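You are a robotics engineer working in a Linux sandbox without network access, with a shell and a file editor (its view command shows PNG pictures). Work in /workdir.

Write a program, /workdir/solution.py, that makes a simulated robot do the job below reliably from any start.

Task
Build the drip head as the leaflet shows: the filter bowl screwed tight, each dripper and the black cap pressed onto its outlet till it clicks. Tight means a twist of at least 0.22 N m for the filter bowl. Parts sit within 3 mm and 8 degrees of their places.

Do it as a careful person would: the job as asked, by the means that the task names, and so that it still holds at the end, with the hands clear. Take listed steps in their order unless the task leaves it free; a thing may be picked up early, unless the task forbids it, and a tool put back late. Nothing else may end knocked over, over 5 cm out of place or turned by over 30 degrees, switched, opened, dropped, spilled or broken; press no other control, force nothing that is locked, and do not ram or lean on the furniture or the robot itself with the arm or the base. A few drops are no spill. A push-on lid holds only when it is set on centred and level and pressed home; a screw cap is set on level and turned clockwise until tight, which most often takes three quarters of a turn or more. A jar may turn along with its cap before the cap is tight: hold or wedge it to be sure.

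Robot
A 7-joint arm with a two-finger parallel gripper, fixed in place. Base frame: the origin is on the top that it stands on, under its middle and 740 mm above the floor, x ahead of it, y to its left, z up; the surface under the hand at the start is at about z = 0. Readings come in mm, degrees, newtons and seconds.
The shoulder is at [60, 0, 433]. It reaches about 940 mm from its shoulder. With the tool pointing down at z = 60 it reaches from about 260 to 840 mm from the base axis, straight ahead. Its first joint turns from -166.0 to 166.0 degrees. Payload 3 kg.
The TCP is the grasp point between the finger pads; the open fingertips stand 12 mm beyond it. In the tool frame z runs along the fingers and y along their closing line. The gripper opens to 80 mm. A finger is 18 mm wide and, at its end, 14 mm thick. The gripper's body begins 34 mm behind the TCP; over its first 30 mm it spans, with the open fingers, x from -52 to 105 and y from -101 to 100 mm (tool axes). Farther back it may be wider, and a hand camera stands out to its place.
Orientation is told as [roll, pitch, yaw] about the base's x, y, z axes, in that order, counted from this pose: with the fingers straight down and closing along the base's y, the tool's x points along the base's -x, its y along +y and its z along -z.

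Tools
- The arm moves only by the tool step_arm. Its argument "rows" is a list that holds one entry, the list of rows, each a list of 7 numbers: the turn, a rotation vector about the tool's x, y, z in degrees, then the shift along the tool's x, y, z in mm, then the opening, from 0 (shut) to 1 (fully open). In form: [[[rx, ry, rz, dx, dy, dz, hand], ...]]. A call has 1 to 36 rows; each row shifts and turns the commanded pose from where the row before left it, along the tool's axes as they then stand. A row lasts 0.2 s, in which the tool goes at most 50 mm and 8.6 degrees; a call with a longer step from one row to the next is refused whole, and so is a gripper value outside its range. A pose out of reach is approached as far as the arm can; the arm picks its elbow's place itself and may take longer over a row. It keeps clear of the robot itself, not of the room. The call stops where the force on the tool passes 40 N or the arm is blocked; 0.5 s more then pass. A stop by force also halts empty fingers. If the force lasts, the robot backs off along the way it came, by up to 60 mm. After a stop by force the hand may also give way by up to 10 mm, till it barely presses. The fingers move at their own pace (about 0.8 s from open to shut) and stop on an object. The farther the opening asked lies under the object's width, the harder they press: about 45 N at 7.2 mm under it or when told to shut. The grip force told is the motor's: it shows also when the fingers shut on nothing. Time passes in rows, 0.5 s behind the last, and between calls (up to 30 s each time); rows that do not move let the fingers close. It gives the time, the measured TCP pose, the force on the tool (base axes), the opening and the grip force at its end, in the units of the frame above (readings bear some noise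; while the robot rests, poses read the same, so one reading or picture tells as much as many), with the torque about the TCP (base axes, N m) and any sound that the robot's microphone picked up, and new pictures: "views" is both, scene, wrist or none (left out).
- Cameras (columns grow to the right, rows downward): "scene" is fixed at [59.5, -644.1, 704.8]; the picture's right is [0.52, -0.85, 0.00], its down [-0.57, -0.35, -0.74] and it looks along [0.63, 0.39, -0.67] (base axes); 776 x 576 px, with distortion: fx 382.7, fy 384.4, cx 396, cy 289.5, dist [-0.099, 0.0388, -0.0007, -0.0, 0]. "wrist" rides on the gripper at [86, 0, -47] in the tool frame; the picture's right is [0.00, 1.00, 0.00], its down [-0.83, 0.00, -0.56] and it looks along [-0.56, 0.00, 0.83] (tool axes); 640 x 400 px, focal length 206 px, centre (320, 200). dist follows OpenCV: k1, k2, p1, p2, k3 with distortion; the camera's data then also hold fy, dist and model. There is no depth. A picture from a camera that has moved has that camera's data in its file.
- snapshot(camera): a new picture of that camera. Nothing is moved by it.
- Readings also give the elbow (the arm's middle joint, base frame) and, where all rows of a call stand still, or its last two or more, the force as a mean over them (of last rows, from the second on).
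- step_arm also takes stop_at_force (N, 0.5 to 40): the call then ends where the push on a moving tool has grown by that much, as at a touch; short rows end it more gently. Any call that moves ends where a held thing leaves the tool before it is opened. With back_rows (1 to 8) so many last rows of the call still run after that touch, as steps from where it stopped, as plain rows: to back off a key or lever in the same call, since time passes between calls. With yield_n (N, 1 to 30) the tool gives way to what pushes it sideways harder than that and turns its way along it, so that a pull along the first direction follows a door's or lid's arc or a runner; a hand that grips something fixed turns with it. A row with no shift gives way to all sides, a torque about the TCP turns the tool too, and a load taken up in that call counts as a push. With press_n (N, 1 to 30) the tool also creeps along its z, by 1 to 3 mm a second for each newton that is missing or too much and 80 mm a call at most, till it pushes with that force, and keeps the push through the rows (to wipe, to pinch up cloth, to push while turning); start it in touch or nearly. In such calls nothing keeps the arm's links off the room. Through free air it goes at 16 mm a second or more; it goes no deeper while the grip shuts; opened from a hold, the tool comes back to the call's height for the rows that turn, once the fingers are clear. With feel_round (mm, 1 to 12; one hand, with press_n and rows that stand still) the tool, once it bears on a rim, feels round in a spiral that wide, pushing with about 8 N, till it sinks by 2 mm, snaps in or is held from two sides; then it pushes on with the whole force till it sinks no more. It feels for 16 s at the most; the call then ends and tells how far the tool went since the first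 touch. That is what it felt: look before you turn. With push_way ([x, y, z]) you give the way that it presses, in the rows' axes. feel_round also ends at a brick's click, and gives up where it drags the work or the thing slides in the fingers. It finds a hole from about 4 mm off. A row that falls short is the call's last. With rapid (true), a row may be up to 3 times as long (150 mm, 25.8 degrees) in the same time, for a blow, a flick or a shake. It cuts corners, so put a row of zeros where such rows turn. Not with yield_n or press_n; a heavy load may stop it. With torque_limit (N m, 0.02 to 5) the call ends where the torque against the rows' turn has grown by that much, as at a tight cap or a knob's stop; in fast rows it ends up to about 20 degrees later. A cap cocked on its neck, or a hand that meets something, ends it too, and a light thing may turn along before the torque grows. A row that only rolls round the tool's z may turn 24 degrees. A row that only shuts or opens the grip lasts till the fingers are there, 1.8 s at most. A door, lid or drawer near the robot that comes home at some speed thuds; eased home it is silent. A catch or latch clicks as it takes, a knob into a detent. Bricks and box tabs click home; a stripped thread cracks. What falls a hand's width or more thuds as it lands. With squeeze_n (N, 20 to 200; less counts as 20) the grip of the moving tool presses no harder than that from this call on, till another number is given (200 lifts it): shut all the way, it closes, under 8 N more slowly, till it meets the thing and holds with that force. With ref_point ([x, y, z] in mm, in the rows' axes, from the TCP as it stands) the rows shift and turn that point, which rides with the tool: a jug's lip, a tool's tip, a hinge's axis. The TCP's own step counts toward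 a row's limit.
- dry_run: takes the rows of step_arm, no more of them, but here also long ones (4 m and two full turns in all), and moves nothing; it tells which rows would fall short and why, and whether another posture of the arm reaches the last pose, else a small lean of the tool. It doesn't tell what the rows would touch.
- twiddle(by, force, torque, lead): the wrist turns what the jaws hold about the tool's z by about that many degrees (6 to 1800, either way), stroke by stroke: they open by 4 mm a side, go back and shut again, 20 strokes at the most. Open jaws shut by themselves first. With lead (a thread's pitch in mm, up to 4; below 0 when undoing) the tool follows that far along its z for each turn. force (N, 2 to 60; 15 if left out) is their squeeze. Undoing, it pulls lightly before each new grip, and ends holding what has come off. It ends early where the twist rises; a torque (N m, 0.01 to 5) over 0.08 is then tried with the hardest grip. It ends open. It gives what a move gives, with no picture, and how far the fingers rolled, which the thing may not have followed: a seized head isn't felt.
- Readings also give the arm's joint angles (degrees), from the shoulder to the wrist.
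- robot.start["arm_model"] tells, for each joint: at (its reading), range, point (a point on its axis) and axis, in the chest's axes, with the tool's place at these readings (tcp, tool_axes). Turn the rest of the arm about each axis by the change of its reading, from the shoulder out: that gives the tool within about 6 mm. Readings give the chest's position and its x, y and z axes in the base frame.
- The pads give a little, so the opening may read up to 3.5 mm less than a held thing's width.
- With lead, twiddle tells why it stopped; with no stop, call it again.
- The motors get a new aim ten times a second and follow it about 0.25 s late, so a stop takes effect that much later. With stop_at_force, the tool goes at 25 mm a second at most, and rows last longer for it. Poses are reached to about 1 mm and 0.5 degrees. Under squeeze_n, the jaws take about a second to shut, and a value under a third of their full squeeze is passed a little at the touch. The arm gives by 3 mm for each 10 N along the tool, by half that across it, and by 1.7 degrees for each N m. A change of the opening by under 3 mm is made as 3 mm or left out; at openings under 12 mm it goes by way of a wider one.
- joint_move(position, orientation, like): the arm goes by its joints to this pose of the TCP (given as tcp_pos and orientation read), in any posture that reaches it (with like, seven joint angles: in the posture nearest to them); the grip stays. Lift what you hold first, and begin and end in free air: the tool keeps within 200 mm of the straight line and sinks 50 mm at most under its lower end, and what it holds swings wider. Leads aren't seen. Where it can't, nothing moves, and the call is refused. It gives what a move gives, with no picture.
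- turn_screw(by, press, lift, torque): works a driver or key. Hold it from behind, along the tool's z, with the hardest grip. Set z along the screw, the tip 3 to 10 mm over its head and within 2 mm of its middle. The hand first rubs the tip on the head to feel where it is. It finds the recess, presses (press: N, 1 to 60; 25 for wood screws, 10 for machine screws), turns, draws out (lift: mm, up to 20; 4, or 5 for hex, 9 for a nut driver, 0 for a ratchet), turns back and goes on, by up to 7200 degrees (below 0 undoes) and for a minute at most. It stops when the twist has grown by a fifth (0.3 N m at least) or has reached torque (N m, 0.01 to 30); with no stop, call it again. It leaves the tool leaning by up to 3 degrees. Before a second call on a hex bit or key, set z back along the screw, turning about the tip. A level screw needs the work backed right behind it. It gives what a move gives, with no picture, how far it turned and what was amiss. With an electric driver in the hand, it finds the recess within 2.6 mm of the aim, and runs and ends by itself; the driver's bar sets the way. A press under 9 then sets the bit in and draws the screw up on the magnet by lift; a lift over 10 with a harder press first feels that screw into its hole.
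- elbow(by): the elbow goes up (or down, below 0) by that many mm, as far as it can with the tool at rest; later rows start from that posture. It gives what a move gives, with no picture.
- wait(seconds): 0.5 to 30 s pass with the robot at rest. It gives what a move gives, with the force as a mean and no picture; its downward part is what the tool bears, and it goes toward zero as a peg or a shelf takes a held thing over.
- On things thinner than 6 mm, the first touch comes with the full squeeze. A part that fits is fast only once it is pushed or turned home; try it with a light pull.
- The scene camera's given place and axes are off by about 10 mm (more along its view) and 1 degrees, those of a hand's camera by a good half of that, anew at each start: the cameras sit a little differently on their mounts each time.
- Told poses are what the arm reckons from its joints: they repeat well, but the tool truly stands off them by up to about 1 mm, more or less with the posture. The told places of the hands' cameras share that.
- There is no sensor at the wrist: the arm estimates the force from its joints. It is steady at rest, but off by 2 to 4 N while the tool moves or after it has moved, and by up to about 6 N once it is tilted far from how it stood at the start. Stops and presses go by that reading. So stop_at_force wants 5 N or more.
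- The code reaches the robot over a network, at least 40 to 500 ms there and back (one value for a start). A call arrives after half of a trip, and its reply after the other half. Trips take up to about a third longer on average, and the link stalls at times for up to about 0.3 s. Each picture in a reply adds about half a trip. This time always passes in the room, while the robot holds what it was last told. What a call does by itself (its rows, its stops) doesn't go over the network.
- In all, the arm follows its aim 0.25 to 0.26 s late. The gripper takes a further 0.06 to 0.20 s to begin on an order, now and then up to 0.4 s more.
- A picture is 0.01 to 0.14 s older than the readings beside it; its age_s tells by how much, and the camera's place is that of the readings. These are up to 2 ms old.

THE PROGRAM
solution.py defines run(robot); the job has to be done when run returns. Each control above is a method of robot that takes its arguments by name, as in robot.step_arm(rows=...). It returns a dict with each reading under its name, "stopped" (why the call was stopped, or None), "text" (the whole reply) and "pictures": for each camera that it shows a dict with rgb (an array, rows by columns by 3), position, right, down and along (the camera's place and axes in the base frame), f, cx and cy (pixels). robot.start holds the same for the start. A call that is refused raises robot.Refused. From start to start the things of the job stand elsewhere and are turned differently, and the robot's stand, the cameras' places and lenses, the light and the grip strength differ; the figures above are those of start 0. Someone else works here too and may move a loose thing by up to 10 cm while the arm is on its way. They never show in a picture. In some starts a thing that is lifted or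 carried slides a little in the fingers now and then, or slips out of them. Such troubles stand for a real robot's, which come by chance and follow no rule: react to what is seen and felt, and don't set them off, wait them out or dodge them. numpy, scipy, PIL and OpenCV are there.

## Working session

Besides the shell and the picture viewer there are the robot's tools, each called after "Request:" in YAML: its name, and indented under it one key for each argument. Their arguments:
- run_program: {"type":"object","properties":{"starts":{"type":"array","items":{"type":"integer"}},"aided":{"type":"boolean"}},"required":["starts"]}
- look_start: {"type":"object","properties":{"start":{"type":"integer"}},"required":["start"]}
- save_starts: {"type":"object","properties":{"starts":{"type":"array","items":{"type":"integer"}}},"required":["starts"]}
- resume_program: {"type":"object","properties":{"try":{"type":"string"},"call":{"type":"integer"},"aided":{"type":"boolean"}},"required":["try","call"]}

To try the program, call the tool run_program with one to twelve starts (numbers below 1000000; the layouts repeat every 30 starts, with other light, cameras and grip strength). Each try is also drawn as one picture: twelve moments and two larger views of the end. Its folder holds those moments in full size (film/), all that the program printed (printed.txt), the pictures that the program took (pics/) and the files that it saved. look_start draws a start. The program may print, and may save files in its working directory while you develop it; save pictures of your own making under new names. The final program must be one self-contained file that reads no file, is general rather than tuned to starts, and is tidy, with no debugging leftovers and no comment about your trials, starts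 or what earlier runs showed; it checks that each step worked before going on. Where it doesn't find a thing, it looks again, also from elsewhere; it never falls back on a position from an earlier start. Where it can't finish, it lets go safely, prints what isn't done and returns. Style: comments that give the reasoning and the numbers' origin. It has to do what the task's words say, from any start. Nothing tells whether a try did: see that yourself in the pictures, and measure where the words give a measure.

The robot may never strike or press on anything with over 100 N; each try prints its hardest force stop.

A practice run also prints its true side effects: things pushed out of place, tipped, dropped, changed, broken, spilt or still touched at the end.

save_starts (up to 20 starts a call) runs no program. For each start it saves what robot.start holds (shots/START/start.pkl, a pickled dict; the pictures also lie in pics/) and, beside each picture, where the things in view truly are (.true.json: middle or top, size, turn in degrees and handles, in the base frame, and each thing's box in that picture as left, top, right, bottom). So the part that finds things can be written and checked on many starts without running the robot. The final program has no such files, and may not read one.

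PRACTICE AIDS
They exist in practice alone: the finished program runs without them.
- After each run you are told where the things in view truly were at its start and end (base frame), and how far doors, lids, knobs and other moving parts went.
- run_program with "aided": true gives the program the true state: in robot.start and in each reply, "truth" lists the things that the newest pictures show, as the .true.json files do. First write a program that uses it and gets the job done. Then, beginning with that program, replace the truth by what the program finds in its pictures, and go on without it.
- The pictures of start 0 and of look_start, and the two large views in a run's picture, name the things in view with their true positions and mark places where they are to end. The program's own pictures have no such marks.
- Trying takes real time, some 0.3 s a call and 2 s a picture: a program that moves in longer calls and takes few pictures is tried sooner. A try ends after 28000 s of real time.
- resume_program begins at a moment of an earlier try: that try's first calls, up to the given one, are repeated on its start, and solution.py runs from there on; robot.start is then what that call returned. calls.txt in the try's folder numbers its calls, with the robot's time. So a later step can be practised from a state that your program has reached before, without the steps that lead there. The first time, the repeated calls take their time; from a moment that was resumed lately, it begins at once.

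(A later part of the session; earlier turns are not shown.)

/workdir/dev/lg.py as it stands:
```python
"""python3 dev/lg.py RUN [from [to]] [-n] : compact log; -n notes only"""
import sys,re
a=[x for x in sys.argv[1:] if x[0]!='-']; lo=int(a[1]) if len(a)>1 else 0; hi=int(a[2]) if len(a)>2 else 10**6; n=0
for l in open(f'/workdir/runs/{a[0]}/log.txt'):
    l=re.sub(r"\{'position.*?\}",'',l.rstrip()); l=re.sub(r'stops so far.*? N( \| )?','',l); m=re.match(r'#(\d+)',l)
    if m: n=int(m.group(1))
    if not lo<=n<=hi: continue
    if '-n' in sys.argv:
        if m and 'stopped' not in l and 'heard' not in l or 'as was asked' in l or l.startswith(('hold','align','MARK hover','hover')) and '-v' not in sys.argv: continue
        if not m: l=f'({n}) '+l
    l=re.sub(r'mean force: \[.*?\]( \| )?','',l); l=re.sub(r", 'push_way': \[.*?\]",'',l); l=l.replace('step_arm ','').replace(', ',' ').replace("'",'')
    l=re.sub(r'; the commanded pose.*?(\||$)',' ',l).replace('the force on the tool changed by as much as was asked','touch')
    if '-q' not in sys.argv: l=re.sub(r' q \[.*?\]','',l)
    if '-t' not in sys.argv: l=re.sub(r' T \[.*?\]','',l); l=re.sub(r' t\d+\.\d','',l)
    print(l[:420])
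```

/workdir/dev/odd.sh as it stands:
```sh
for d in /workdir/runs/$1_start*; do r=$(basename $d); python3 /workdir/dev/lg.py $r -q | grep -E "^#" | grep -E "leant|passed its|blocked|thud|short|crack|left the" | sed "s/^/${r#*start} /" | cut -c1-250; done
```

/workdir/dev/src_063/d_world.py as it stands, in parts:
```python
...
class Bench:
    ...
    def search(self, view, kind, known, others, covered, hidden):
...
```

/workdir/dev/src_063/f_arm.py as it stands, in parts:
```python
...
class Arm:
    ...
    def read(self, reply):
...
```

View /workdir/runs/061_start159/film.png

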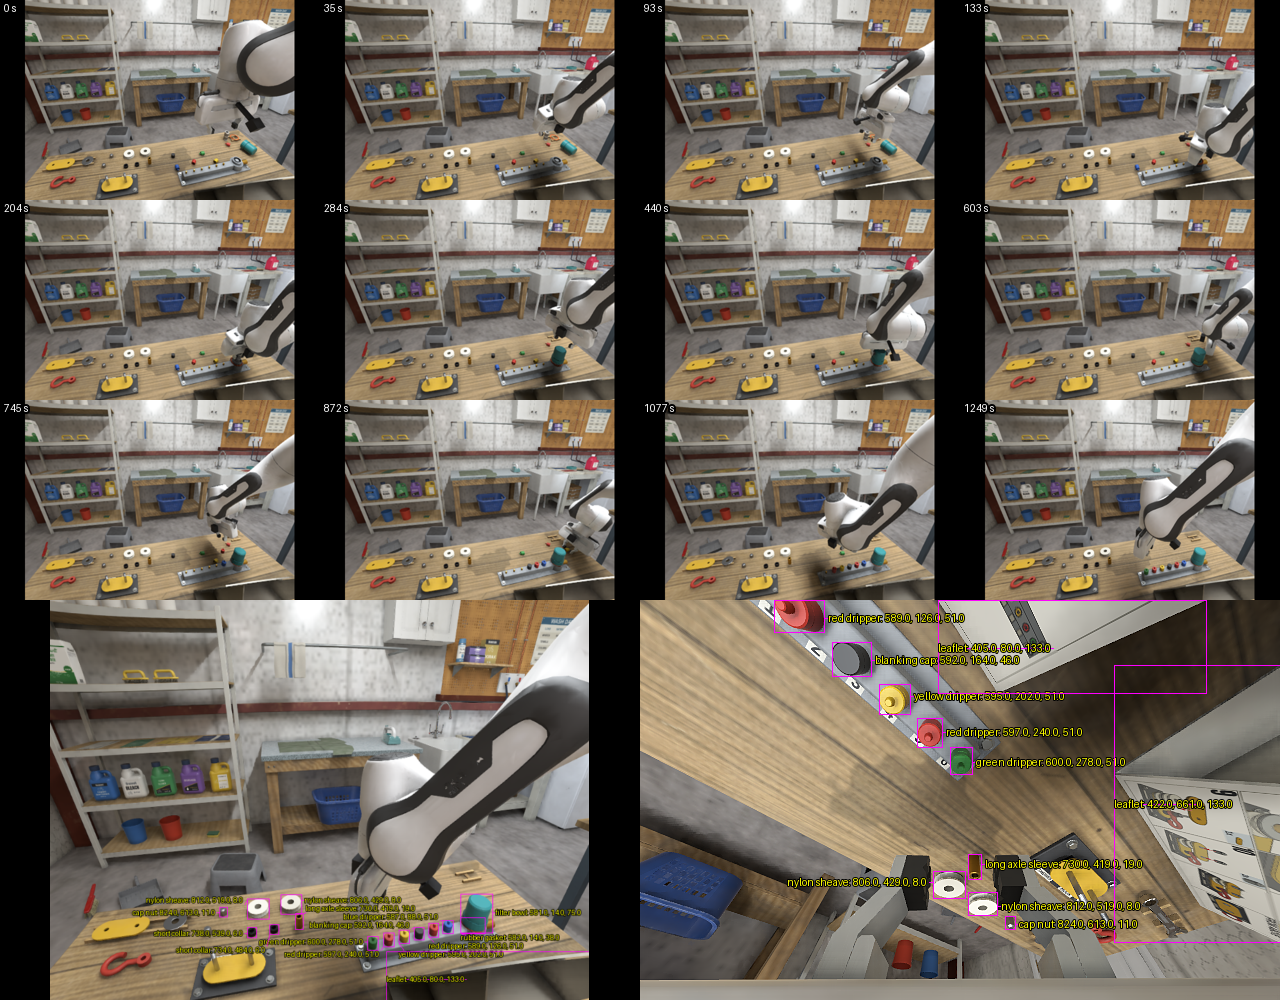

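Request:
run_program:
  starts: [156,159,162,165,166,167,168,169,170,171,172,173]

```text
start 156: the program ran to its end; ended at 795 s after 558 calls; force stops 0; side effects: none; picture: runs/063_start156/film.png
truly, at the start (base frame, mm): filter screen middle [851.0, -104.0, 31.0], turned -59.0 degrees; rubber gasket middle [823.0, -40.0, 12.0], turned 93.0 degrees; filter bowl middle [703.0, 132.0, 27.0], turned -137.0 degrees; blue dripper middle [721.0, 250.0, 10.0], turned 121.0 degrees; red dripper middle [663.0, 378.0, 10.0], turned -44.0 degrees; blanking cap middle [743.0, 319.0, 10.0], turned 77.0 degrees; yellow dripper middle [715.0, 368.0, 10.0], turned 109.0 degrees; red dripper middle [784.0, 64.0, 10.0], turned -64.0 degrees; green dripper middle [806.0, 266.0, 10.0], turned -56.0 degrees; leaflet middle [426.0, 225.0, 133.0], turned 93.0 degrees
truly, at the end (base frame, mm): rubber gasket middle [626.0, 95.0, 38.0], turned 96.0 degrees; filter bowl middle [625.0, 94.0, 75.0], turned -72.0 degrees; blue dripper middle [621.0, 169.0, 51.0], turned -136.0 degrees; red dripper middle [612.0, 321.0, 51.0], turned -107.0 degrees; blanking cap middle [616.0, 245.0, 46.0], turned 83.0 degrees; yellow dripper middle [614.0, 283.0, 51.0], turned 103.0 degrees; red dripper middle [619.0, 207.0, 51.0], turned 86.0 degrees; green dripper middle [610.0, 359.0, 51.0], turned -86.0 degrees; leaflet middle [426.0, 225.0, 133.0], turned 93.0 degrees; long axle sleeve middle [721.0, 515.0, 19.0], turned 93.0 degrees; short collar middle [717.0, 580.0, 6.0], turned 93.0 degrees; nylon sheave middle [795.0, 535.0, 8.0], turned 93.0 degrees; short collar middle [714.0, 635.0, 6.0], turned 93.0 degrees; nylon sheave middle [790.0, 625.0, 8.0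], turned 93.0 degrees
DONE
calls 558 clock 795.4 cpu 41

start 159: the program ran to its end; ended at 1051 s after 605 calls; force stops 1, the hardest at 40 N; side effects: none; picture: runs/063_start159/film.png
truly, at the start (base frame, mm): filter screen middle [771.0, -82.0, 31.0], turned -50.0 degrees; rubber gasket middle [761.0, -144.0, 12.0], turned 86.0 degrees; filter bowl middle [646.0, -139.0, 27.0], turned -34.0 degrees; blue dripper middle [656.0, 296.0, 10.0], turned -3.0 degrees; red dripper middle [669.0, 199.0, 10.0], turned 138.0 degrees; blanking cap middle [737.0, 289.0, 10.0], turned -146.0 degrees; yellow dripper middle [638.0, 86.0, 10.0], turned 113.0 degrees; red dripper middle [723.0, -58.0, 10.0], turned -141.0 degrees; green dripper middle [707.0, 132.0, 10.0], turned -97.0 degrees; leaflet middle [405.0, 80.0, 133.0], turned 80.0 degrees; long axle sleeve middle [730.0, 419.0, 19.0], turned 86.0 degrees
truly, at the end (base frame, mm): rubber gasket middle [581.0, 14.0, 38.0], turned 69.0 degrees; filter bowl middle [581.0, 14.0, 75.0], turned -80.0 degrees; blue dripper middle [587.0, 88.0, 51.0], turned -164.0 degrees; red dripper middle [589.0, 126.0, 51.0], turned 33.0 degrees; blanking cap middle [592.0, 164.0, 46.0], turned -145.0 degrees; yellow dripper middle [595.0, 202.0, 51.0], turned -174.0 degrees; red dripper middle [597.0, 240.0, 51.0], turned -37.0 degrees; green dripper middle [600.0, 278.0, 51.0], turned -58.0 degrees; long axle sleeve middle [730.0, 419.0, 19.0], turned 86.0 degrees; leaflet middle [405.0, 80.0, 133.0], turned 80.0 degrees; short collar middle [734.0, 484.0, 6.0], turned 86.0 degrees; nylon sheave middle [806.0, 429.0, 8.0], turned 86.0 degrees; short collar middle [738.0, 539.0, 6.0], turned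 86.0 degrees; nylon sheave middle [812.0, 519.0, 8.0], turned 86.0 degrees; leaflet middle [422.0, 661.0, 133.0], turned 86.0 degrees; cap nut middle [824.0, 613.0, 11.0], turned 86.0 degrees
T: a move ended early: the held thing left the tool
T: a move ended early: the held thing left the tool
DONE
calls 605 clock 1050.4 cpu 41

start 162: the program ran to its end; ended at 894 s after 556 calls; force stops 0; side effects: none; picture: runs/063_start162/film.png
truly, at the start (base frame, mm): filter screen middle [620.0, 33.0, 31.0], turned 140.0 degrees; rubber gasket middle [748.0, -118.0, 12.0], turned 78.0 degrees; filter bowl middle [717.0, -24.0, 27.0], turned 73.0 degrees; blue dripper middle [671.0, 124.0, 10.0], turned 94.0 degrees; red dripper middle [640.0, -129.0, 10.0], turned 174.0 degrees; blanking cap middle [676.0, 172.0, 10.0], turned 32.0 degrees; yellow dripper middle [720.0, 66.0, 10.0], turned -9.0 degrees; red dripper middle [747.0, 387.0, 10.0], turned 15.0 degrees; green dripper middle [575.0, -120.0, 10.0], turned -130.0 degrees; leaflet middle [356.0, 58.0, 133.0], turned 84.0 degrees; ignition lead boot middle [162.0, 206.0, 7.0], turned 87.0 degrees; leaflet middle [399.0, 678.0, 133.0], turned 87.0 degrees; ignition lead boot middle [158.0, 146.0, 7.0], turned 87.0 degrees
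truly, at the end (base frame, mm): rubber gasket middle [566.0, 32.0, 38.0], turned 74.0 degrees; filter bowl middle [565.0, 32.0, 75.0], turned -99.0 degrees; blue dripper middle [570.0, 107.0, 51.0], turned 66.0 degrees; red dripper middle [572.0, 145.0, 51.0], turned -141.0 degrees; blanking cap middle [574.0, 182.0, 46.0], turned 14.0 degrees; yellow dripper middle [576.0, 220.0, 51.0], turned -94.0 degrees; red dripper middle [578.0, 258.0, 51.0], turned 61.0 degrees; green dripper middle [581.0, 296.0, 51.0], turned -168.0 degrees; long axle sleeve middle [709.0, 439.0, 19.0], turned 87.0 degrees; short collar middle [713.0, 504.0, 6.0], turned 87.0 degrees; nylon sheave middle [785.0, 450.0, 8.0], turned 87.0 degrees; leaflet middle [356.0, 58.0, 133.0], turned 84.0 degrees; short collar middle [716.0, 559.0, 6.0], turned 87.0 degrees; nylon sheave middle [790.0, 539.0, 8.0], turned 87.0 degrees; leaflet middle [399.0, 678.0, 133.0], turned 87.0 degrees
DONE
calls 556 clock 893.6 cpu 39

start 165: the program ran to its end; ended at 792 s after 516 calls; force stops 0; side effects: none; picture: runs/063_start165/film.png
truly, at the start (base frame, mm): filter screen middle [718.0, 295.0, 31.0], turned 79.0 degrees; rubber gasket middle [735.0, 10.0, 12.0], turned 93.0 degrees; filter bowl middle [639.0, -33.0, 27.0], turned -179.0 degrees; blue dripper middle [732.0, 425.0, 10.0], turned 10.0 degrees; red dripper middle [683.0, 389.0, 10.0], turned 14.0 degrees; blanking cap middle [759.0, 221.0, 10.0], turned 153.0 degrees; yellow dripper middle [674.0, 257.0, 10.0], turned -98.0 degrees; red dripper middle [617.0, 227.0, 10.0], turned 7.0 degrees; green dripper middle [599.0, 463.0, 10.0], turned 34.0 degrees; leaflet middle [395.0, 169.0, 133.0], turned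 93.0 degrees
truly, at the end (base frame, mm): red dripper middle [524.0, 371.0, 51.0], turned -18.0 degrees; blanking cap middle [528.0, 295.0, 46.0], turned 156.0 degrees; yellow dripper middle [526.0, 333.0, 51.0], turned -60.0 degrees; green dripper middle [522.0, 409.0, 51.0], turned -19.0 degrees; long axle sleeve middle [633.0, 565.0, 19.0], turned 93.0 degrees; leaflet middle [395.0, 169.0, 133.0], turned 93.0 degrees; short collar middle [630.0, 630.0, 6.0], turned 93.0 degrees; nylon sheave middle [707.0, 585.0, 8.0], turned 93.0 degrees; short collar middle [626.0, 685.0, 6.0], turned 93.0 degrees; nylon sheave middle [702.0, 674.0, 8.0], turned 93.0 degrees; leaflet middle [298.0, 767.0, 133.0], turned 93.0 degrees; cap nut middle [702.0, 770.0, 11.0], turned 93.0 degrees; cap nut middle [640.0, 796.0, 11.0], turned 93.0 degrees
T: a move ended early: the held thing left the tool
DONE
calls 516 clock 791.6 cpu 37

start 166: the program ran to its end; ended at 965 s after 533 calls; force stops 0; side effects: none; picture: runs/063_start166/film.png
truly, at the start (base frame, mm): filter screen middle [852.0, 84.0, 31.0], turned -17.0 degrees; rubber gasket middle [824.0, -128.0, 12.0], turned 85.0 degrees; filter bowl middle [739.0, -104.0, 27.0], turned -29.0 degrees; blue dripper middle [760.0, 331.0, 10.0], turned -118.0 degrees; red dripper middle [742.0, -187.0, 10.0], turned 43.0 degrees; blanking cap middle [761.0, 36.0, 10.0], turned 139.0 degrees; yellow dripper middle [663.0, -112.0, 10.0], turned 175.0 degrees; red dripper middle [774.0, 207.0, 10.0], turned -180.0 degrees; green dripper middle [849.0, 188.0, 10.0], turned 58.0 degrees; leaflet middle [510.0, 149.0, 133.0], turned 85.0 degrees; ignition lead boot middle [245.0, 162.0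, 7.0], turned 85.0 degrees; ignition lead boot middle [250.0, 221.0, 7.0], turned 85.0 degrees
truly, at the end (base frame, mm): rubber gasket middle [649.0, 35.0, 38.0], turned 79.0 degrees; filter bowl middle [648.0, 34.0, 75.0], turned -61.0 degrees; blue dripper middle [655.0, 109.0, 51.0], turned -106.0 degrees; red dripper middle [669.0, 260.0, 51.0], turned -87.0 degrees; blanking cap middle [662.0, 185.0, 46.0], turned 134.0 degrees; yellow dripper middle [665.0, 222.0, 51.0], turned -131.0 degrees; red dripper middle [658.0, 147.0, 51.0], turned -65.0 degrees; green dripper middle [672.0, 298.0, 51.0], turned -85.0 degrees; leaflet middle [510.0, 149.0, 133.0], turned 85.0 degrees; long axle sleeve middle [805.0, 437.0, 19.0], turned 85.0 degrees; short collar middle [811.0, 501.0, 6.0], turned 85.0 degrees; nylon sheave middle [881.0, 445.0, 8.0], turned 85.0 degrees; short collar middle [816.0, 556.0, 6.0], turned 85.0 degrees; nylon sheave middle [890.0, 534.0, 8.0], turned 85.0 degrees; leaflet middle [503.0, 685.0, 133.0], turned 85.0 degrees; cap nut middle [903.0, 628.0, 11.0], turned 85.0 degrees
DONE
calls 533 clock 964.5 cpu 38

start 167: the program ran to its end; ended at 794 s after 520 calls; force stops 0; side effects: none; picture: runs/063_start167/film.png
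truly, at the start (base frame, mm): filter screen middle [691.0, 220.0, 31.0], turned 92.0 degrees; rubber gasket middle [760.0, -64.0, 12.0], turned 93.0 degrees; filter bowl middle [693.0, 47.0, 27.0], turned -44.0 degrees; blue dripper middle [656.0, 329.0, 10.0], turned -159.0 degrees; red dripper middle [600.0, -84.0, 10.0], turned 7.0 degrees; blanking cap middle [634.0, 257.0, 10.0], turned 167.0 degrees; yellow dripper middle [599.0, -13.0, 10.0], turned -4.0 degrees; red dripper middle [625.0, 131.0, 10.0], turned -178.0 degrees; green dripper middle [763.0, 289.0, 10.0], turned 24.0 degrees; leaflet middle [400.0, 75.0, 133.0], turned 94.0 degrees
truly, at the end (base frame, mm): rubber gasket middle [565.0, 72.0, 38.0], turned 94.0 degrees; filter bowl middle [564.0, 72.0, 75.0], turned -85.0 degrees; blue dripper middle [560.0, 146.0, 51.0], turned 94.0 degrees; red dripper middle [553.0, 298.0, 51.0], turned -164.0 degrees; blanking cap middle [556.0, 222.0, 46.0], turned -163.0 degrees; yellow dripper middle [555.0, 260.0, 51.0], turned -138.0 degrees; red dripper middle [558.0, 184.0, 51.0], turned -121.0 degrees; green dripper middle [551.0, 336.0, 51.0], turned -53.0 degrees; long axle sleeve middle [664.0, 492.0, 19.0], turned 93.0 degrees; short collar middle [661.0, 557.0, 6.0], turned 93.0 degrees; nylon sheave middle [738.0, 510.0, 8.0], turned 93.0 degrees; leaflet middle [400.0, 75.0, 133.0], turned 94.0 degrees; short collar middle [658.0, 612.0, 6.0], turned 93.0 degrees; nylon sheave middle [734.0, 600.0, 8.0], turned 93.0 degrees; cap nut middle [734.0, 695.0, 11.0], turned 93.0 degrees; cap nut middle [673.0, 722.0, 11.0], turned 93.0 degrees
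T: a move ended early: the held thing left the tool
DONE
calls 520 clock 793.5 cpu 37

start 168: the program ran to its end; ended at 876 s after 590 calls; force stops 1, the hardest at 51 N; side effects: none; picture: runs/063_start168/film.png
truly, at the start (base frame, mm): filter screen middle [541.0, -75.0, 31.0], turned -130.0 degrees; rubber gasket middle [735.0, -72.0, 12.0], turned 89.0 degrees; filter bowl middle [681.0, 38.0, 27.0], turned -52.0 degrees; blue dripper middle [676.0, 168.0, 10.0], turned 70.0 degrees; red dripper middle [657.0, -100.0, 10.0], turned -56.0 degrees; blanking cap middle [694.0, 360.0, 10.0], turned 59.0 degrees; yellow dripper middle [586.0, 356.0, 10.0], turned 30.0 degrees; red dripper middle [754.0, 252.0, 10.0], turned -112.0 degrees; green dripper middle [751.0, 369.0, 10.0], turned -113.0 degrees; leaflet middle [340.0, 256.0, 133.0], turned 84.0 degrees; long axle sleeve middle [649.0, 491.0, 19.0], turned 92.0 degrees; short collar middle [647.0, 556.0, 6.0], turned 92.0 degrees; nylon sheave middle [723.0, 508.0, 8.0], turned 92.0 degrees
truly, at the end (base frame, mm): rubber gasket middle [541.0, 73.0, 38.0], turned 90.0 degrees; filter bowl middle [540.0, 73.0, 75.0], turned -72.0 degrees; blue dripper middle [538.0, 148.0, 51.0], turned 61.0 degrees; red dripper middle [534.0, 300.0, 51.0], turned 38.0 degrees; blanking cap middle [536.0, 224.0, 46.0], turned 61.0 degrees; yellow dripper middle [535.0, 262.0, 51.0], turned 91.0 degrees; red dripper middle [537.0, 186.0, 51.0], turned -151.0 degrees; green dripper middle [533.0, 338.0, 51.0], turned -97.0 degrees; leaflet middle [340.0, 256.0, 133.0], turned 84.0 degrees; long axle sleeve middle [649.0, 491.0, 19.0], turned 92.0 degrees; short collar middle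 [647.0, 556.0, 6.0], turned 92.0 degrees; nylon sheave middle [723.0, 508.0, 8.0], turned 92.0 degrees; short collar middle [646.0, 611.0, 6.0], turned 92.0 degrees; nylon sheave middle [721.0, 598.0, 8.0], turned 92.0 degrees; leaflet middle [319.0, 703.0, 133.0], turned 92.0 degrees; cap nut middle [723.0, 693.0, 11.0], turned 92.0 degrees
T: the blue part has moved
T: a move ended early: the held thing left the tool
T: a move ended early: the held thing left the tool
T: the green part slipped out
T: a move ended early: the held thing left the tool
DONE
calls 590 clock 875.8 cpu 44

start 169: the program ran to its end; ended at 941 s after 630 calls; force stops 1, the hardest at 60 N; side effects: none; picture: runs/063_start169/film.png
truly, at the start (base frame, mm): filter screen middle [612.0, -114.0, 31.0], turned -103.0 degrees; rubber gasket middle [808.0, -151.0, 12.0], turned 86.0 degrees; filter bowl middle [788.0, 25.0, 27.0], turned -41.0 degrees; blue dripper middle [679.0, 132.0, 10.0], turned -16.0 degrees; red dripper middle [583.0, 381.0, 10.0], turned 178.0 degrees; blanking cap middle [696.0, -7.0, 10.0], turned 141.0 degrees; yellow dripper middle [725.0, 282.0, 10.0], turned -16.0 degrees; red dripper middle [704.0, 78.0, 10.0], turned 53.0 degrees; green dripper middle [751.0, 143.0, 10.0], turned 103.0 degrees; leaflet middle [420.0, 86.0, 133.0], turned 73.0 degrees
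truly, at the end (base frame, mm): rubber gasket middle [628.0, 8.0, 38.0], turned 83.0 degrees; filter bowl middle [628.0, 7.0, 75.0], turned 99.0 degrees; blue dripper middle [633.0, 82.0, 51.0], turned -129.0 degrees; red dripper middle [644.0, 233.0, 51.0], turned -74.0 degrees; blanking cap middle [639.0, 157.0, 46.0], turned -178.0 degrees; yellow dripper middle [641.0, 195.0, 51.0], turned -94.0 degrees; red dripper middle [636.0, 120.0, 51.0], turned -111.0 degrees; green dripper middle [647.0, 271.0, 51.0], turned -61.0 degrees; long axle sleeve middle [777.0, 413.0, 19.0], turned 86.0 degrees; short collar middle [781.0, 477.0, 6.0], turned 86.0 degrees; leaflet middle [420.0, 86.0, 133.0], turned 73.0 degrees; nylon sheave middle [853.0, 422.0, 8.0], turned 86.0 degrees; short collar middle [785.0, 532.0, 6.0], turned 86.0 degrees; nylon sheave middle [859.0, 512.0, 8.0], turned 86.0 degrees; leaflet middle [469.0, 654.0, 133.0], turned 86.0 degrees; cap nut middle [870.0, 606.0, 11.0], turned 86.0 degrees
DONE
calls 630 clock 940.9 cpu 44

start 170: the program ran to its end; ended at 838 s after 549 calls; force stops 0; side effects: none; picture: runs/063_start170/film.png
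truly, at the start (base frame, mm): filter screen middle [340.0, 442.0, 31.0], turned -99.0 degrees; rubber gasket middle [494.0, 467.0, 12.0], turned 131.0 degrees; filter bowl middle [329.0, 560.0, 27.0], turned 87.0 degrees; blue dripper middle [172.0, 608.0, 10.0], turned -167.0 degrees; red dripper middle [456.0, 396.0, 10.0], turned 65.0 degrees; blanking cap middle [396.0, 656.0, 10.0], turned -152.0 degrees; yellow dripper middle [-18.0, 730.0, 10.0], turned -120.0 degrees; red dripper middle [61.0, 714.0, 10.0], turned 157.0 degrees; green dripper middle [182.0, 700.0, 10.0], turned 7.0 degrees; leaflet middle [99.0, 355.0, 133.0], turned 144.0 degrees
truly, at the end (base frame, mm): rubber gasket middle [262.0, 438.0, 38.0], turned 131.0 degrees; filter bowl middle [262.0, 437.0, 75.0], turned -8.0 degrees; blue dripper middle [210.0, 491.0, 51.0], turned 35.0 degrees; red dripper middle [104.0, 600.0, 51.0], turned 105.0 degrees; blanking cap middle [157.0, 546.0, 46.0], turned -152.0 degrees; yellow dripper middle [131.0, 573.0, 51.0], turned 128.0 degrees; red dripper middle [183.0, 518.0, 51.0], turned 153.0 degrees; green dripper middle [78.0, 628.0, 51.0], turned 2.0 degrees; long axle sleeve middle [60.0, 819.0, 19.0], turned 134.0 degrees; leaflet middle [99.0, 355.0, 133.0], turned 144.0 degrees; short collar middle [14.0, 866.0, 6.0], turned 134.0 degrees; nylon sheave middle [103.0, 882.0, 8.0], turned 134.0 degrees; short collar middle [-24.0, 905.0, 6.0], turned 134.0 degrees; nylon sheave middle [40.0, 946.0, 8.0], turned 134.0 degrees; leaflet middle [-326.0, 752.0, 133.0], turned 134.0 degrees; cap nut middle [-22.0, 1018.0, 11.0], turned 134.0 degrees
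DONE
calls 549 clock 837.9 cpu 39

start 171: the program ran to its end; ended at 899 s after 530 calls; force stops 0; side effects: none; picture: runs/063_start171/film.png
truly, at the start (base frame, mm): filter screen middle [559.0, -141.0, 31.0], turned -163.0 degrees; rubber gasket middle [741.0, -104.0, 12.0], turned 89.0 degrees; filter bowl middle [556.0, -49.0, 27.0], turned 174.0 degrees; blue dripper middle [669.0, -61.0, 10.0], turned 86.0 degrees; red dripper middle [640.0, 396.0, 10.0], turned 179.0 degrees; blanking cap middle [607.0, 36.0, 10.0], turned 23.0 degrees; yellow dripper middle [710.0, 136.0, 10.0], turned -62.0 degrees; red dripper middle [798.0, 92.0, 10.0], turned 16.0 degrees; green dripper middle [739.0, 36.0, 10.0], turned 116.0 degrees
truly, at the end (base frame, mm): filter bowl middle [554.0, 44.0, 75.0], turned -80.0 degrees; blue dripper middle [555.0, 119.0, 51.0], turned -122.0 degrees; red dripper middle [557.0, 270.0, 51.0], turned 108.0 degrees; blanking cap middle [556.0, 194.0, 46.0], turned 82.0 degrees; yellow dripper middle [557.0, 232.0, 51.0], turned -41.0 degrees; red dripper middle [555.0, 156.0, 51.0], turned -63.0 degrees; green dripper middle [558.0, 308.0, 51.0], turned 21.0 degrees; long axle sleeve middle [680.0, 457.0, 19.0], turned 89.0 degrees; short collar middle [681.0, 522.0, 6.0], turned 89.0 degrees; nylon sheave middle [755.0, 470.0, 8.0], turned 89.0 degrees; leaflet middle [331.0, 81.0, 133.0], turned 81.0 degrees; short collar middle [682.0, 577.0, 6.0], turned 89.0 degrees; nylon sheave middle [757.0, 560.0, 8.0], turned 89.0 degrees; leaflet middle [360.0, 682.0, 133.0], turned 89.0 degrees; cap nut middle [763.0, 655.0, 11.0], turned 89.0 degrees; cap nut middle [704.0, 686.0, 11.0], turned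 89.0 degrees
DONE
calls 530 clock 899.0 cpu 37

start 172: the program ran to its end; ended at 889 s after 487 calls; force stops 0; side effects: none; picture: runs/063_start172/film.png
truly, at the start (base frame, mm): filter screen middle [678.0, 203.0, 31.0], turned 174.0 degrees; rubber gasket middle [713.0, -18.0, 12.0], turned 90.0 degrees; filter bowl middle [618.0, 40.0, 27.0], turned 57.0 degrees; blue dripper middle [692.0, 97.0, 10.0], turned 48.0 degrees; red dripper middle [553.0, -67.0, 10.0], turned -100.0 degrees; blanking cap middle [616.0, 285.0, 10.0], turned 54.0 degrees; yellow dripper middle [672.0, 455.0, 10.0], turned 8.0 degrees; red dripper middle [693.0, 328.0, 10.0], turned -128.0 degrees; green dripper middle [753.0, 366.0, 10.0], turned -99.0 degrees; leaflet middle [328.0, 157.0, 133.0], turned 75.0 degrees
truly, at the end (base frame, mm): blue dripper middle [522.0, 202.0, 51.0], turned 60.0 degrees; red dripper middle [522.0, 354.0, 51.0], turned -101.0 degrees; blanking cap middle [522.0, 278.0, 46.0], turned 27.0 degrees; yellow dripper middle [522.0, 316.0, 51.0], turned -14.0 degrees; red dripper middle [522.0, 240.0, 51.0], turned -11.0 degrees; green dripper middle [522.0, 392.0, 51.0], turned -70.0 degrees; long axle sleeve middle [642.0, 542.0, 19.0], turned 90.0 degrees; short collar middle [642.0, 607.0, 6.0], turned 90.0 degrees; nylon sheave middle [717.0, 557.0, 8.0], turned 90.0 degrees; leaflet middle [328.0, 157.0, 133.0], turned 75.0 degrees; short collar middle [642.0, 662.0, 6.0], turned 90.0 degrees; leaflet middle [318.0, 761.0, 133.0], turned 90.0 degrees; cap nut middle [722.0, 742.0, 11.0], turned 90.0 degrees; cap nut middle [661.0, 772.0, 11.0], turned 90.0 degrees
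DONE
calls 487 clock 889.0 cpu 36

start 173: the program ran to its end; ended at 899 s after 532 calls; force stops 0; side effects: none; picture: runs/063_start173/film.png
truly, at the start (base frame, mm): filter screen middle [702.0, -21.0, 31.0], turned -136.0 degrees; rubber gasket middle [775.0, -1.0, 12.0], turned 92.0 degrees; filter bowl middle [772.0, 360.0, 27.0], turned -11.0 degrees; blue dripper middle [735.0, 241.0, 10.0], turned 177.0 degrees; red dripper middle [563.0, -11.0, 10.0], turned 112.0 degrees; blanking cap middle [672.0, 304.0, 10.0], turned 19.0 degrees; yellow dripper middle [671.0, 116.0, 10.0], turned -157.0 degrees; red dripper middle [665.0, 343.0, 10.0], turned 6.0 degrees; green dripper middle [810.0, 132.0, 10.0], turned 16.0 degrees
truly, at the end (base frame, mm): rubber gasket middle [579.0, 136.0, 38.0], turned 94.0 degrees; filter bowl middle [578.0, 135.0, 75.0], turned 165.0 degrees; blue dripper middle [575.0, 210.0, 51.0], turned 92.0 degrees; red dripper middle [569.0, 362.0, 51.0], turned -144.0 degrees; blanking cap middle [572.0, 286.0, 46.0], turned -8.0 degrees; yellow dripper middle [570.0, 324.0, 51.0], turned -77.0 degrees; red dripper middle [573.0, 248.0, 51.0], turned 95.0 degrees; green dripper middle [567.0, 400.0, 51.0], turned -55.0 degrees; long axle sleeve middle [680.0, 555.0, 19.0], turned 92.0 degrees; leaflet middle [392.0, 225.0, 133.0], turned 95.0 degrees; short collar middle [677.0, 620.0, 6.0], turned 92.0 degrees; nylon sheave middle [754.0, 573.0, 8.0], turned 92.0 degrees; short collar middle [675.0, 675.0, 6.0], turned 92.0 degrees; nylon sheave middle [751.0, 663.0, 8.0], turned 92.0 degrees; leaflet middle [347.0, 761.0, 133.0], turned 92.0 degrees; cap nut middle [751.0, 758.0, 11.0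], turned 92.0 degrees
T: a move ended early: the held thing left the tool
T: a move ended early: the held thing left the tool
DONE
calls 532 clock 899.2 cpu 39
```

```bash
cd /workdir && cp dev/solution_061.py solution.py; bash dev/odd.sh 063
```

```text
159 #64 32 {stop_at_force: 25} [583.6 12.4 53.2] [0.1 0.2 -154.0] F [0.5 1.9 0.7] gap 48.4 0.0 q [-8 42 6 126 -18 13 -191] stopped in row 28: the force on the tool passed its limit at 40 N (the readings are from after the stop) 
159 #259 joint_move   [642.1 -132.8 48.1] [-0.3 -0.1 -26.0] F [1.4 0.4 -1.4] gap 0.0 22.5 q [-12 48 0 110 0 22 13] stopped: the held thing left the tool 
159 #493 joint_move   [651.4 -127.3 52.0] [6.1 41.8 -112.0] F [0.7 0.7 -2.1] gap 0.0 22.4 q [-20 51 1 105 74 42 30] stopped: the held thing left the tool 
165 #453 joint_move   [601.1 463.3 44.2] [0.0 -0.2 -145.5] F [-1.3 -2.1 -2.4] gap 0.0 18.4 q [39 64 2 77 -3 39 -172] stopped: the held thing left the tool 
167 #426 joint_move   [677.9 -5.6 45.4] [25.3 12.2 72.8] F [-1.0 -0.7 0.0] gap 0.0 23.7 q [0 63 0 75 -3 69 -68] stopped: the held thing left the tool 
168 #191 1 {squeeze_n: 20.0} [539.9 72.9 98.6] [0.3 -0.3 109.5] F [-2.8 -1.4 2.4] gap 50.8 12.8 q [3 31 4 136 -9 13 -95] stopped in row 1: the force on the tool passed its limit at 51 N (the readings are from after the stop) 
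168 #288 joint_move   [686.3 191.1 45.2] [-0.1 -0.4 89.8] F [-0.3 -1.5 0.1] gap 0.0 19.4 q [15 55 2 96 -3 29 -71] stopped: the held thing left the tool 
168 #425 joint_move   [656.7 -100.4 43.9] [18.6 23.7 122.9] F [1.4 1.1 1.3] gap 0.0 19.8 q [-8 52 3 101 -54 41 -78] stopped: the held thing left the tool 
168 #444 joint_move   [602.7 -64.2 42.5] [-4.3 39.4 -138.9] F [-0.7 -1.3 -0.7] gap 0.0 19.8 q [-14 46 3 117 98 32 32] stopped: the held thing left the tool 
168 #475 joint_move   [616.7 -54.5 47.5] [21.2 13.8 -7.7] F [-0.7 -0.6 -0.7] gap 0.0 19.6 q [-6 49 -4 106 34 45 -27] stopped: the held thing left the tool 
168 #548 6 {stop_at_force: 10.0} [686.2 191.5 23.9] [0.1 -10.1 89.9] F [-1.6 0.6 -0.3] gap 0.0 18.3 q [15 58 2 95 19 26 -91] stopped in row 6: the held thing left the tool 
168 #561 joint_move   [685.8 172.5 64.7] [0.1 -0.1 90.0] F [-0.7 -0.6 -0.6] gap 0.0 19.5 q [14 52 2 99 -2 30 -73] stopped: the held thing left the tool 
169 #67 32 {stop_at_force: 25} [629.2 7.4 52.5] [0.0 0.1 176.0] F [0.2 0.7 1.7] gap 47.9 0.0 q [-2 45 2 117 -6 18 -171] stopped in row 32: the force on the tool passed its limit at 60 N (the readings are from after the stop) 
173 #128 joint_move   [668.3 -18.5 67.4] [0.0 -40.2 121.0] F [-1.5 2.9 2.3] gap 0.0 20.9 q [-10 59 1 82 31 70 -150] stopped: the held thing left the tool 
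173 #295 joint_move   [724.0 222.6 43.1] [0.0 0.2 -79.6] F [-0.3 0.7 1.7] gap 0.0 21.0 q [19 62 0 82 1 36 97] stopped: the held thing left the tool 
```

```bash
cd /workdir && python3 dev/lg.py 063_start169 58 78 | cut -c1-230; echo; python3 dev/lg.py 063_start168 183 197 | cut -c1-230; grep -h "passed its limit" runs/0{46,51,56,58,59,60,63}_start*/log.txt | sed -E 's/ t[0-9.]+ / /; s/ T \[[^]]*\]//; s/ q \[[^]]*\]//; s/the force on the tool passed its limit//; s/\(the readings.*//' | cut -c1-200
```

```text
#58 3  [626.0 7.8 65.4] [0.0 0.4 176.1] F [1.7 1.1 0.4] gap 13.7 0.1 
MARK hover_gasket_0 call 58
#59 6 {stop_at_force: 5.0} [626.4 8.1 62.4] [0.0 0.4 176.1] F [1.0 0.9 0.7] gap 13.7 0.1 stopped in row 6: touch 
#60 1  [626.4 8.2 62.4] [0.0 0.4 176.1] F [1.2 1.1 0.3] gap 3.4 0.7 
#61 2  [626.4 8.2 62.4] [0.0 0.4 176.1] F [1.1 1.1 0.3] gap 3.4 0.1 
#62 snap 19
#63 3  [626.5 7.4 87.9] [0.0 0.4 176.1] F [0.9 -0.3 0.9] gap 3.4 0.0
#64 snap 20
on neck 0.87
#65 1  [626.5 7.5 87.7] [0.0 0.4 176.1] F [0.7 -0.1 0.7] gap 47.9 0.1 
#66 joint_move   [627.5 7.7 69.1] [0.0 -0.3 176.1] F [0.7 1.0 -0.1] gap 47.9 0.2
#67 32 {stop_at_force: 25} [629.2 7.4 52.5] [0.0 0.1 176.0] F [0.2 0.7 1.7] gap 47.9 0.0 stopped in row 32: the force on the tool passed its limit at 60 N (the readings are from after the stop) 
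#68 1  [629.2 7.3 52.5] [0.0 0.1 176.0] F [1.1 0.6 -0.1] gap 52.7 0.0 
#69 3  [629.4 7.9 77.7] [0.0 0.1 176.0] F [1.7 0.0 0.4] gap 52.7 0.0 
gasket proud 0.2 -0.2
#70 snap 21
on neck 0.85
MARK step1 call 70
#71 joint_move   [550.3 -77.4 133.2] [-0.3 15.3 150.0] F [1.9 0.4 -0.3] gap 52.7 0.0 
#72 snap 22
PLAN screen(612.0,-114.5,31.0|up m0.87 c1.00) [612.0 -114.5 46.0 150.0 0.0] 40.0 [628.2 7.4 82.0 146.1 0.0] 4 mount
#73 1  [550.6 -77.8 133.5] [-0.1 15.2 150.1] F [2.1 0.3 0.1] gap 39.9 0.1 
#74 joint_move   [611.7 -114.7 91.3] [0.1 0.0 150.1] F [0.0 0.0 0.0] gap 39.9 0.0 
#75 snap 23
hover screen(612.0,-114.5,31.0|up m0.87 c1.00) screen(612.5,-114.0,31.0|up m1.00 c0.00) 0.89 1.0
#76 3  [612.6 -114.1 77.7] [0.1 0.1 150.1] F [0.9 0.5 0.1] gap 39.9 0.1 
#77 9 {stop_at_force: 10.0} [612.0 -114.0 45.3] [0.1 0.1 150.1] F [0.8 1.3 1.0] gap 39.9 0.0 
#78 1 {squeeze_n: 20.0} [612.0 -114.0 45.3] [0.1 0.1 150.1] F [1.0 1.2 0.9] gap 23.9 18.7 

#183 18  [540.3 74.1 97.5] [0.3 0.4 113.1] F [0.2 0.4 -0.1] gap 62.3 0.1
#184 3  [540.3 74.1 97.5] [0.3 0.3 107.9] F [1.0 -0.4 0.3] gap 62.3 0.2 
#185 1 {squeeze_n: 20.0} [539.7 73.9 97.5] [0.3 0.1 107.9] F [-1.0 -0.2 1.6] gap 50.7 19.9 
#186 1 {squeeze_n: 35.0} [539.7 73.9 97.5] [0.3 0.1 107.9] F [0.3 0.1 1.5] gap 50.7 24.9 
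#187 14 {torque_limit: 0.3} [540.9 73.2 96.5] [0.0 0.1 -10.6] F [0.9 -0.2 2.9] gap 50.6 24.6 stopped in row 14: the torque grew by the amount asked 
stroke 119 True -0.52
#188 1  [539.8 73.7 96.4] [0.0 0.1 -9.5] F [-0.7 -1.4 0.0] gap 61.6 0.2 
#189 18  [540.3 73.3 98.1] [0.1 -0.2 114.6] F [0.5 -1.8 0.0] gap 61.6 0.1
#190 3  [540.3 73.0 97.9] [0.2 -0.3 109.5] F [-0.3 -0.1 -0.8] gap 61.6 0.0 
#191 1 {squeeze_n: 20.0} [539.9 72.9 98.6] [0.3 -0.3 109.5] F [-2.8 -1.4 2.4] gap 50.8 12.8 stopped in row 1: the force on the tool passed its limit at 51 N (the readings are from after the stop) 
#192 1 {squeeze_n: 35.0} [539.9 73.0 98.1] [0.5 -0.3 109.5] F [-0.1 -1.0 2.1] gap 50.8 24.6 
#193 32 {torque_limit: 0.42} [539.9 73.0 98.0] [0.5 -0.3 108.6] F [0.0 -0.8 0.9] gap 50.7 24.8 stopped in row 4: the torque grew by the amount asked 
stroke 0 True -0.11
#194 1  [539.9 73.0 98.0] [0.5 -0.3 108.6] F [-0.3 -0.8 0.6] gap 61.7 0.0 
#195 1  [539.8 73.4 97.9] [0.2 0.1 113.7] F [-0.7 -1.5 1.1] gap 61.7 0.0 
#196 3  [540.1 73.8 97.8] [0.2 0.1 108.7] F [0.2 0.6 -0.1] gap 61.7 0.2 
#197 1 {squeeze_n: 20.0} [539.6 73.7 97.7] [0.3 0.0 108.7] F [-2.5 2.7 0.6] gap 51.0 20.5 
#65 step_arm 32 {'stop_at_force': 25.0} [511.5, 46.6, 52.1] [0.1, -0.1, 132.2] F [-0.6, -0.2, 0.1] gap 48.1 0.0 stops so far: 1, the hardest at 40 N | stopped in row 31:  at 40 N 
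#65 step_arm 1  [579.9, 135.2, 52.5] [1.5, 0.3, -178.0] F [2.1, -1.2, -1.5] gap 55.9 0.0 mean force: [-0.61, -1.04, 10.19] | stops so far: 1, the hardest at 684 N | stopped in row 1:  at 684 N 
#314 step_arm 4  [579.3, 134.3, 47.0] [-0.6, 0.1, -102.8] F [-0.3, -1.3, 0.0] gap 61.6 18.3 stops so far: 2, the hardest at 684 N | stopped in row 4:  at 41 N 
#397 step_arm 4  [578.7, 136.3, 48.6] [0.7, -0.1, 127.3] F [0.7, -0.5, -3.2] gap 60.8 18.3 stops so far: 3, the hardest at 684 N | stopped in row 4:  at 44 N 
#439 step_arm 4  [579.1, 134.8, 47.6] [-0.1, 0.0, -131.5] F [3.4, -3.8, -1.1] gap 61.9 18.8 stops so far: 4, the hardest at 684 N | stopped in row 4:  at 41 N 
#202 step_arm 1 {'squeeze_n': 35.0} [552.0, 165.8, 98.3] [-0.2, 0.1, 58.8] F [-1.0, -1.1, 0.1] gap 50.4 37.6 mean force: [-0.72, -1.23, 1.4] | stops so far: 1, the hardest at 40 N | stopped in row 1: 
#220 step_arm 1 {'squeeze_n': 35.0} [552.3, -43.0, 98.0] [-0.1, 0.0, 95.6] F [1.3, -1.4, 3.6] gap 50.5 19.6 mean force: [1.32, -1.33, 4.01] | stops so far: 1, the hardest at 40 N | stopped in row 1:  
#196 step_arm 1 {'squeeze_n': 20.0} [565.0, 32.6, 98.2] [0.1, -0.2, 104.0] F [-2.2, 0.0, -0.5] gap 50.7 9.7 mean force: [-1.15, 0.13, 0.07] | stops so far: 1, the hardest at 40 N | stopped in row 1:  
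#660 step_arm 21 {'stop_at_force': 37.0} [577.9, 271.2, 50.6] [0.2, 1.8, -133.7] F [-1.9, -1.9, 0.9] gap 19.0 28.9 heard: snap | stops so far: 1, the hardest at 40 N | stopped in row 19:  at 40 N 
#224 step_arm 1 {'squeeze_n': 20.0} [595.4, 69.4, 98.2] [0.0, -0.2, 107.1] F [-0.6, 0.4, 1.3] gap 50.7 15.8 mean force: [-0.96, 0.13, 1.04] | stops so far: 1, the hardest at 40 N | stopped in row 1:  
#63 step_arm 32 {'stop_at_force': 25} [551.1, 165.0, 64.7] [0.5, -0.2, -143.5] F [-1.3, -0.2, -0.9] gap 48.1 0.2 stops so far: 1, the hardest at 40 N | stopped in row 11:  at 40 N 
#64 step_arm 32 {'stop_at_force': 25} [583.6, 12.4, 53.2] [0.1, 0.2, -154.0] F [0.5, 1.9, 0.7] gap 48.4 0.0 stops so far: 1, the hardest at 40 N | stopped in row 28:  at 40 N 
#191 step_arm 1 {'squeeze_n': 20.0} [539.9, 72.9, 98.6] [0.3, -0.3, 109.5] F [-2.8, -1.4, 2.4] gap 50.8 12.8 mean force: [-0.93, -0.22, 1.33] | stops so far: 1, the hardest at 51 N | stopped in row 1:
#67 step_arm 32 {'stop_at_force': 25} [629.2, 7.4, 52.5] [0.0, 0.1, 176.0] F [0.2, 0.7, 1.7] gap 47.9 0.0 mean force: [-3.42, 0.16, 15.54] | stops so far: 1, the hardest at 60 N | stopped in row 32:  
```

```bash
cd /workdir && python3 - <<'E'
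import glob,re
for f in sorted(glob.glob('runs/05[689]_start*/log.txt')+glob.glob('runs/06[03]_start*/log.txt')):
    out=[];L=open(f).read().split('MARK step1')[0].split('\n')
    for i,l in enumerate(L):
        if re.search(r"stop_at_force': (25|32)",l):
            g=lambda l:[eval(x) for x in re.findall(r'\[[-0-9., ]+\]',l)]
            a,b=g(l),g(L[i-1])
            st=re.search(r'stopped in row (\d+): (\w+ ?\w*)',l)
            out.append(f"d({a[0][0]-b[0][0]:.1f},{a[0][1]-b[0][1]:.1f}) F{[round(x) for x in a[2]]} {st.group(1)+st.group(2)[:9] if st else ''}")
        if l.startswith('gasket proud'): out.append('p'+l.split()[2]+' |')
    print(f.split('start')[1][:3],*out)
E
```

```text
100 d(0.9,0.7) F[-5, -2, 21]  p-0.6 |
101 d(0.7,1.1) F[1, -3, 17]  p-0.2 |
102 d(1.5,-0.6) F[-7, 1, 19]  p-0.3 |
103 d(0.9,1.2) F[-2, -2, 11] 32the force p0.5 |
104 d(2.1,-0.2) F[-4, -2, 20]  p-0.0 |
105 d(0.8,0.3) F[-4, -1, 17]  p-0.7 |
83/ d(0.0,-0.2) F[-8, -3, 20]  p0.6 |
95/ d(1.2,1.6) F[-2, -1, 14]  p-0.1 |
96/ d(0.5,0.5) F[-5, -1, 20]  p0.8 |
97/ d(1.4,-0.4) F[-3, -2, 20]  p-0.4 |
98/ d(1.1,-0.3) F[-7, -3, 21]  p-0.1 |
99/ d(1.5,0.1) F[-2, -2, 15]  p-0.6 |
118 d(1.6,-0.3) F[-1, 0, 1] 32the force p0.4 |
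119 d(-0.1,0.6) F[-1, -4, 20]  p-0.4 |
120 d(1.2,0.1) F[-4, -2, 17]  p-0.1 |
121 d(1.3,0.3) F[-6, 1, 23]  p-0.0 |
122 d(0.9,-0.1) F[-2, -3, 18]  p-0.3 |
123 d(0.5,0.0) F[0, 2, -2] 19the force p10.4 | d(1.1,0.0) F[-1, -1, 1] 26the force p8.9 | d(-0.4,0.0) F[-11, -1, 22]  p-0.2 |
124 d(0.9,0.5) F[1, 0, 0] 19the force p10.8 | d(0.4,-1.1) F[-7, -4, 25]  p-0.5 |
125 d(0.8,0.7) F[-1, -7, 19]  p-0.3 |
126 d(1.6,0.2) F[-4, 0, 17]  p-0.2 |
127 d(1.0,-0.5) F[-8, -3, 19]  p-0.1 |
128 d(1.1,-0.5) F[-5, -1, 18]  p-0.7 |
129 d(1.4,0.2) F[-4, -1, 16]  p-0.7 |
130 d(1.8,-0.6) F[-1, 0, 17]  p-0.5 |
131 d(-0.2,0.3) F[-5, -5, 22]  p-0.1 |
132 d(0.7,0.3) F[-7, -3, 23]  p-0.0 |
133 d(0.5,-0.1) F[-3, -3, 19]  p0.0 |
134 d(-0.1,0.5) F[0, 2, 1] 21the force p9.0 | d(0.6,0.7) F[-9, 2, 29]  p0.7 |
135
136 d(1.0,-0.2) F[-7, -6, 21]  p0.1 |
137 d(1.5,1.4) F[-5, 4, 20]  p-0.5 |
138 d(0.7,-0.5) F[0, -1, 0] 31the force p1.4 | d(1.0,0.0) F[-7, -2, 22]  p-0.1 |
139 d(1.8,-0.7) F[-2, 0, 15]  p-0.2 |
140 d(0.3,-0.1) F[-3, -6, 23]  p-0.5 |
141 d(1.7,-0.1) F[-5, 0, 21]  p0.2 |
135 d(1.8,0.9) F[-3, -2, 22]  p-0.0 |
142 d(1.4,0.8) F[-2, -1, 18]  p-0.6 |
143 d(0.7,-0.2) F[-5, 0, 20]  p-0.0 |
144 d(0.7,-0.7) F[-1, 0, -1] 11the force p12.5 | d(0.5,-0.7) F[-7, -5, 26]  p-0.2 |
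145 d(1.5,1.8) F[-2, -2, 18]  p0.1 |
146 d(0.1,0.4) F[-7, 2, 22]  p-0.2 |
147 d(2.1,0.4) F[-2, -2, 15]  p-0.2 |
148 d(2.0,-0.4) F[-3, 2, 19]  p-0.3 |
149 d(-0.1,1.4) F[-4, -4, 14]  p-0.1 |
150 d(0.0,1.3) F[1, 0, 3] 22the force p8.9 | d(1.0,0.7) F[-9, 0, 24]  p0.1 |
151 d(0.6,0.2) F[-6, -2, 19]  p-0.4 |
152 d(1.6,0.0) F[-2, -1, 16]  p-0.4 |
156 d(1.5,-0.2) F[-2, -1, 18]  p0.1 |
159 d(1.8,-0.8) F[0, 2, 1] 28the force p0.2 |
162 d(1.3,-0.7) F[-4, -1, 20]  p-0.1 |
165 d(1.4,0.5) F[-2, -3, 16]  p-0.3 |
166 d(1.4,0.1) F[0, -1, 14]  p-0.3 |
167 d(0.4,0.2) F[0, 0, 2] 31the force p0.1 |
168 d(1.4,-0.4) F[2, 0, 2] 22the force p8.2 | d(1.0,-0.9) F[-9, -2, 24]  p-0.2 |
169 d(1.7,-0.3) F[0, 1, 2] 32the force p0.2 |
170 d(0.3,0.1) F[-1, -1, 1] 21the force p9.3 | d(0.0,-0.3) F[0, -1, 2] 24the force p9.1 | d(0.1,0.7) F[-5, -11, 27]  p0.3 |
171 d(1.1,-0.7) F[-5, -1, 21]  p-0.2 |
172 d(1.8,0.3) F[-1, -4, 20]  p-0.0 |
173 d(1.5,0.2) F[-3, -2, 21]  p-0.0 |
```

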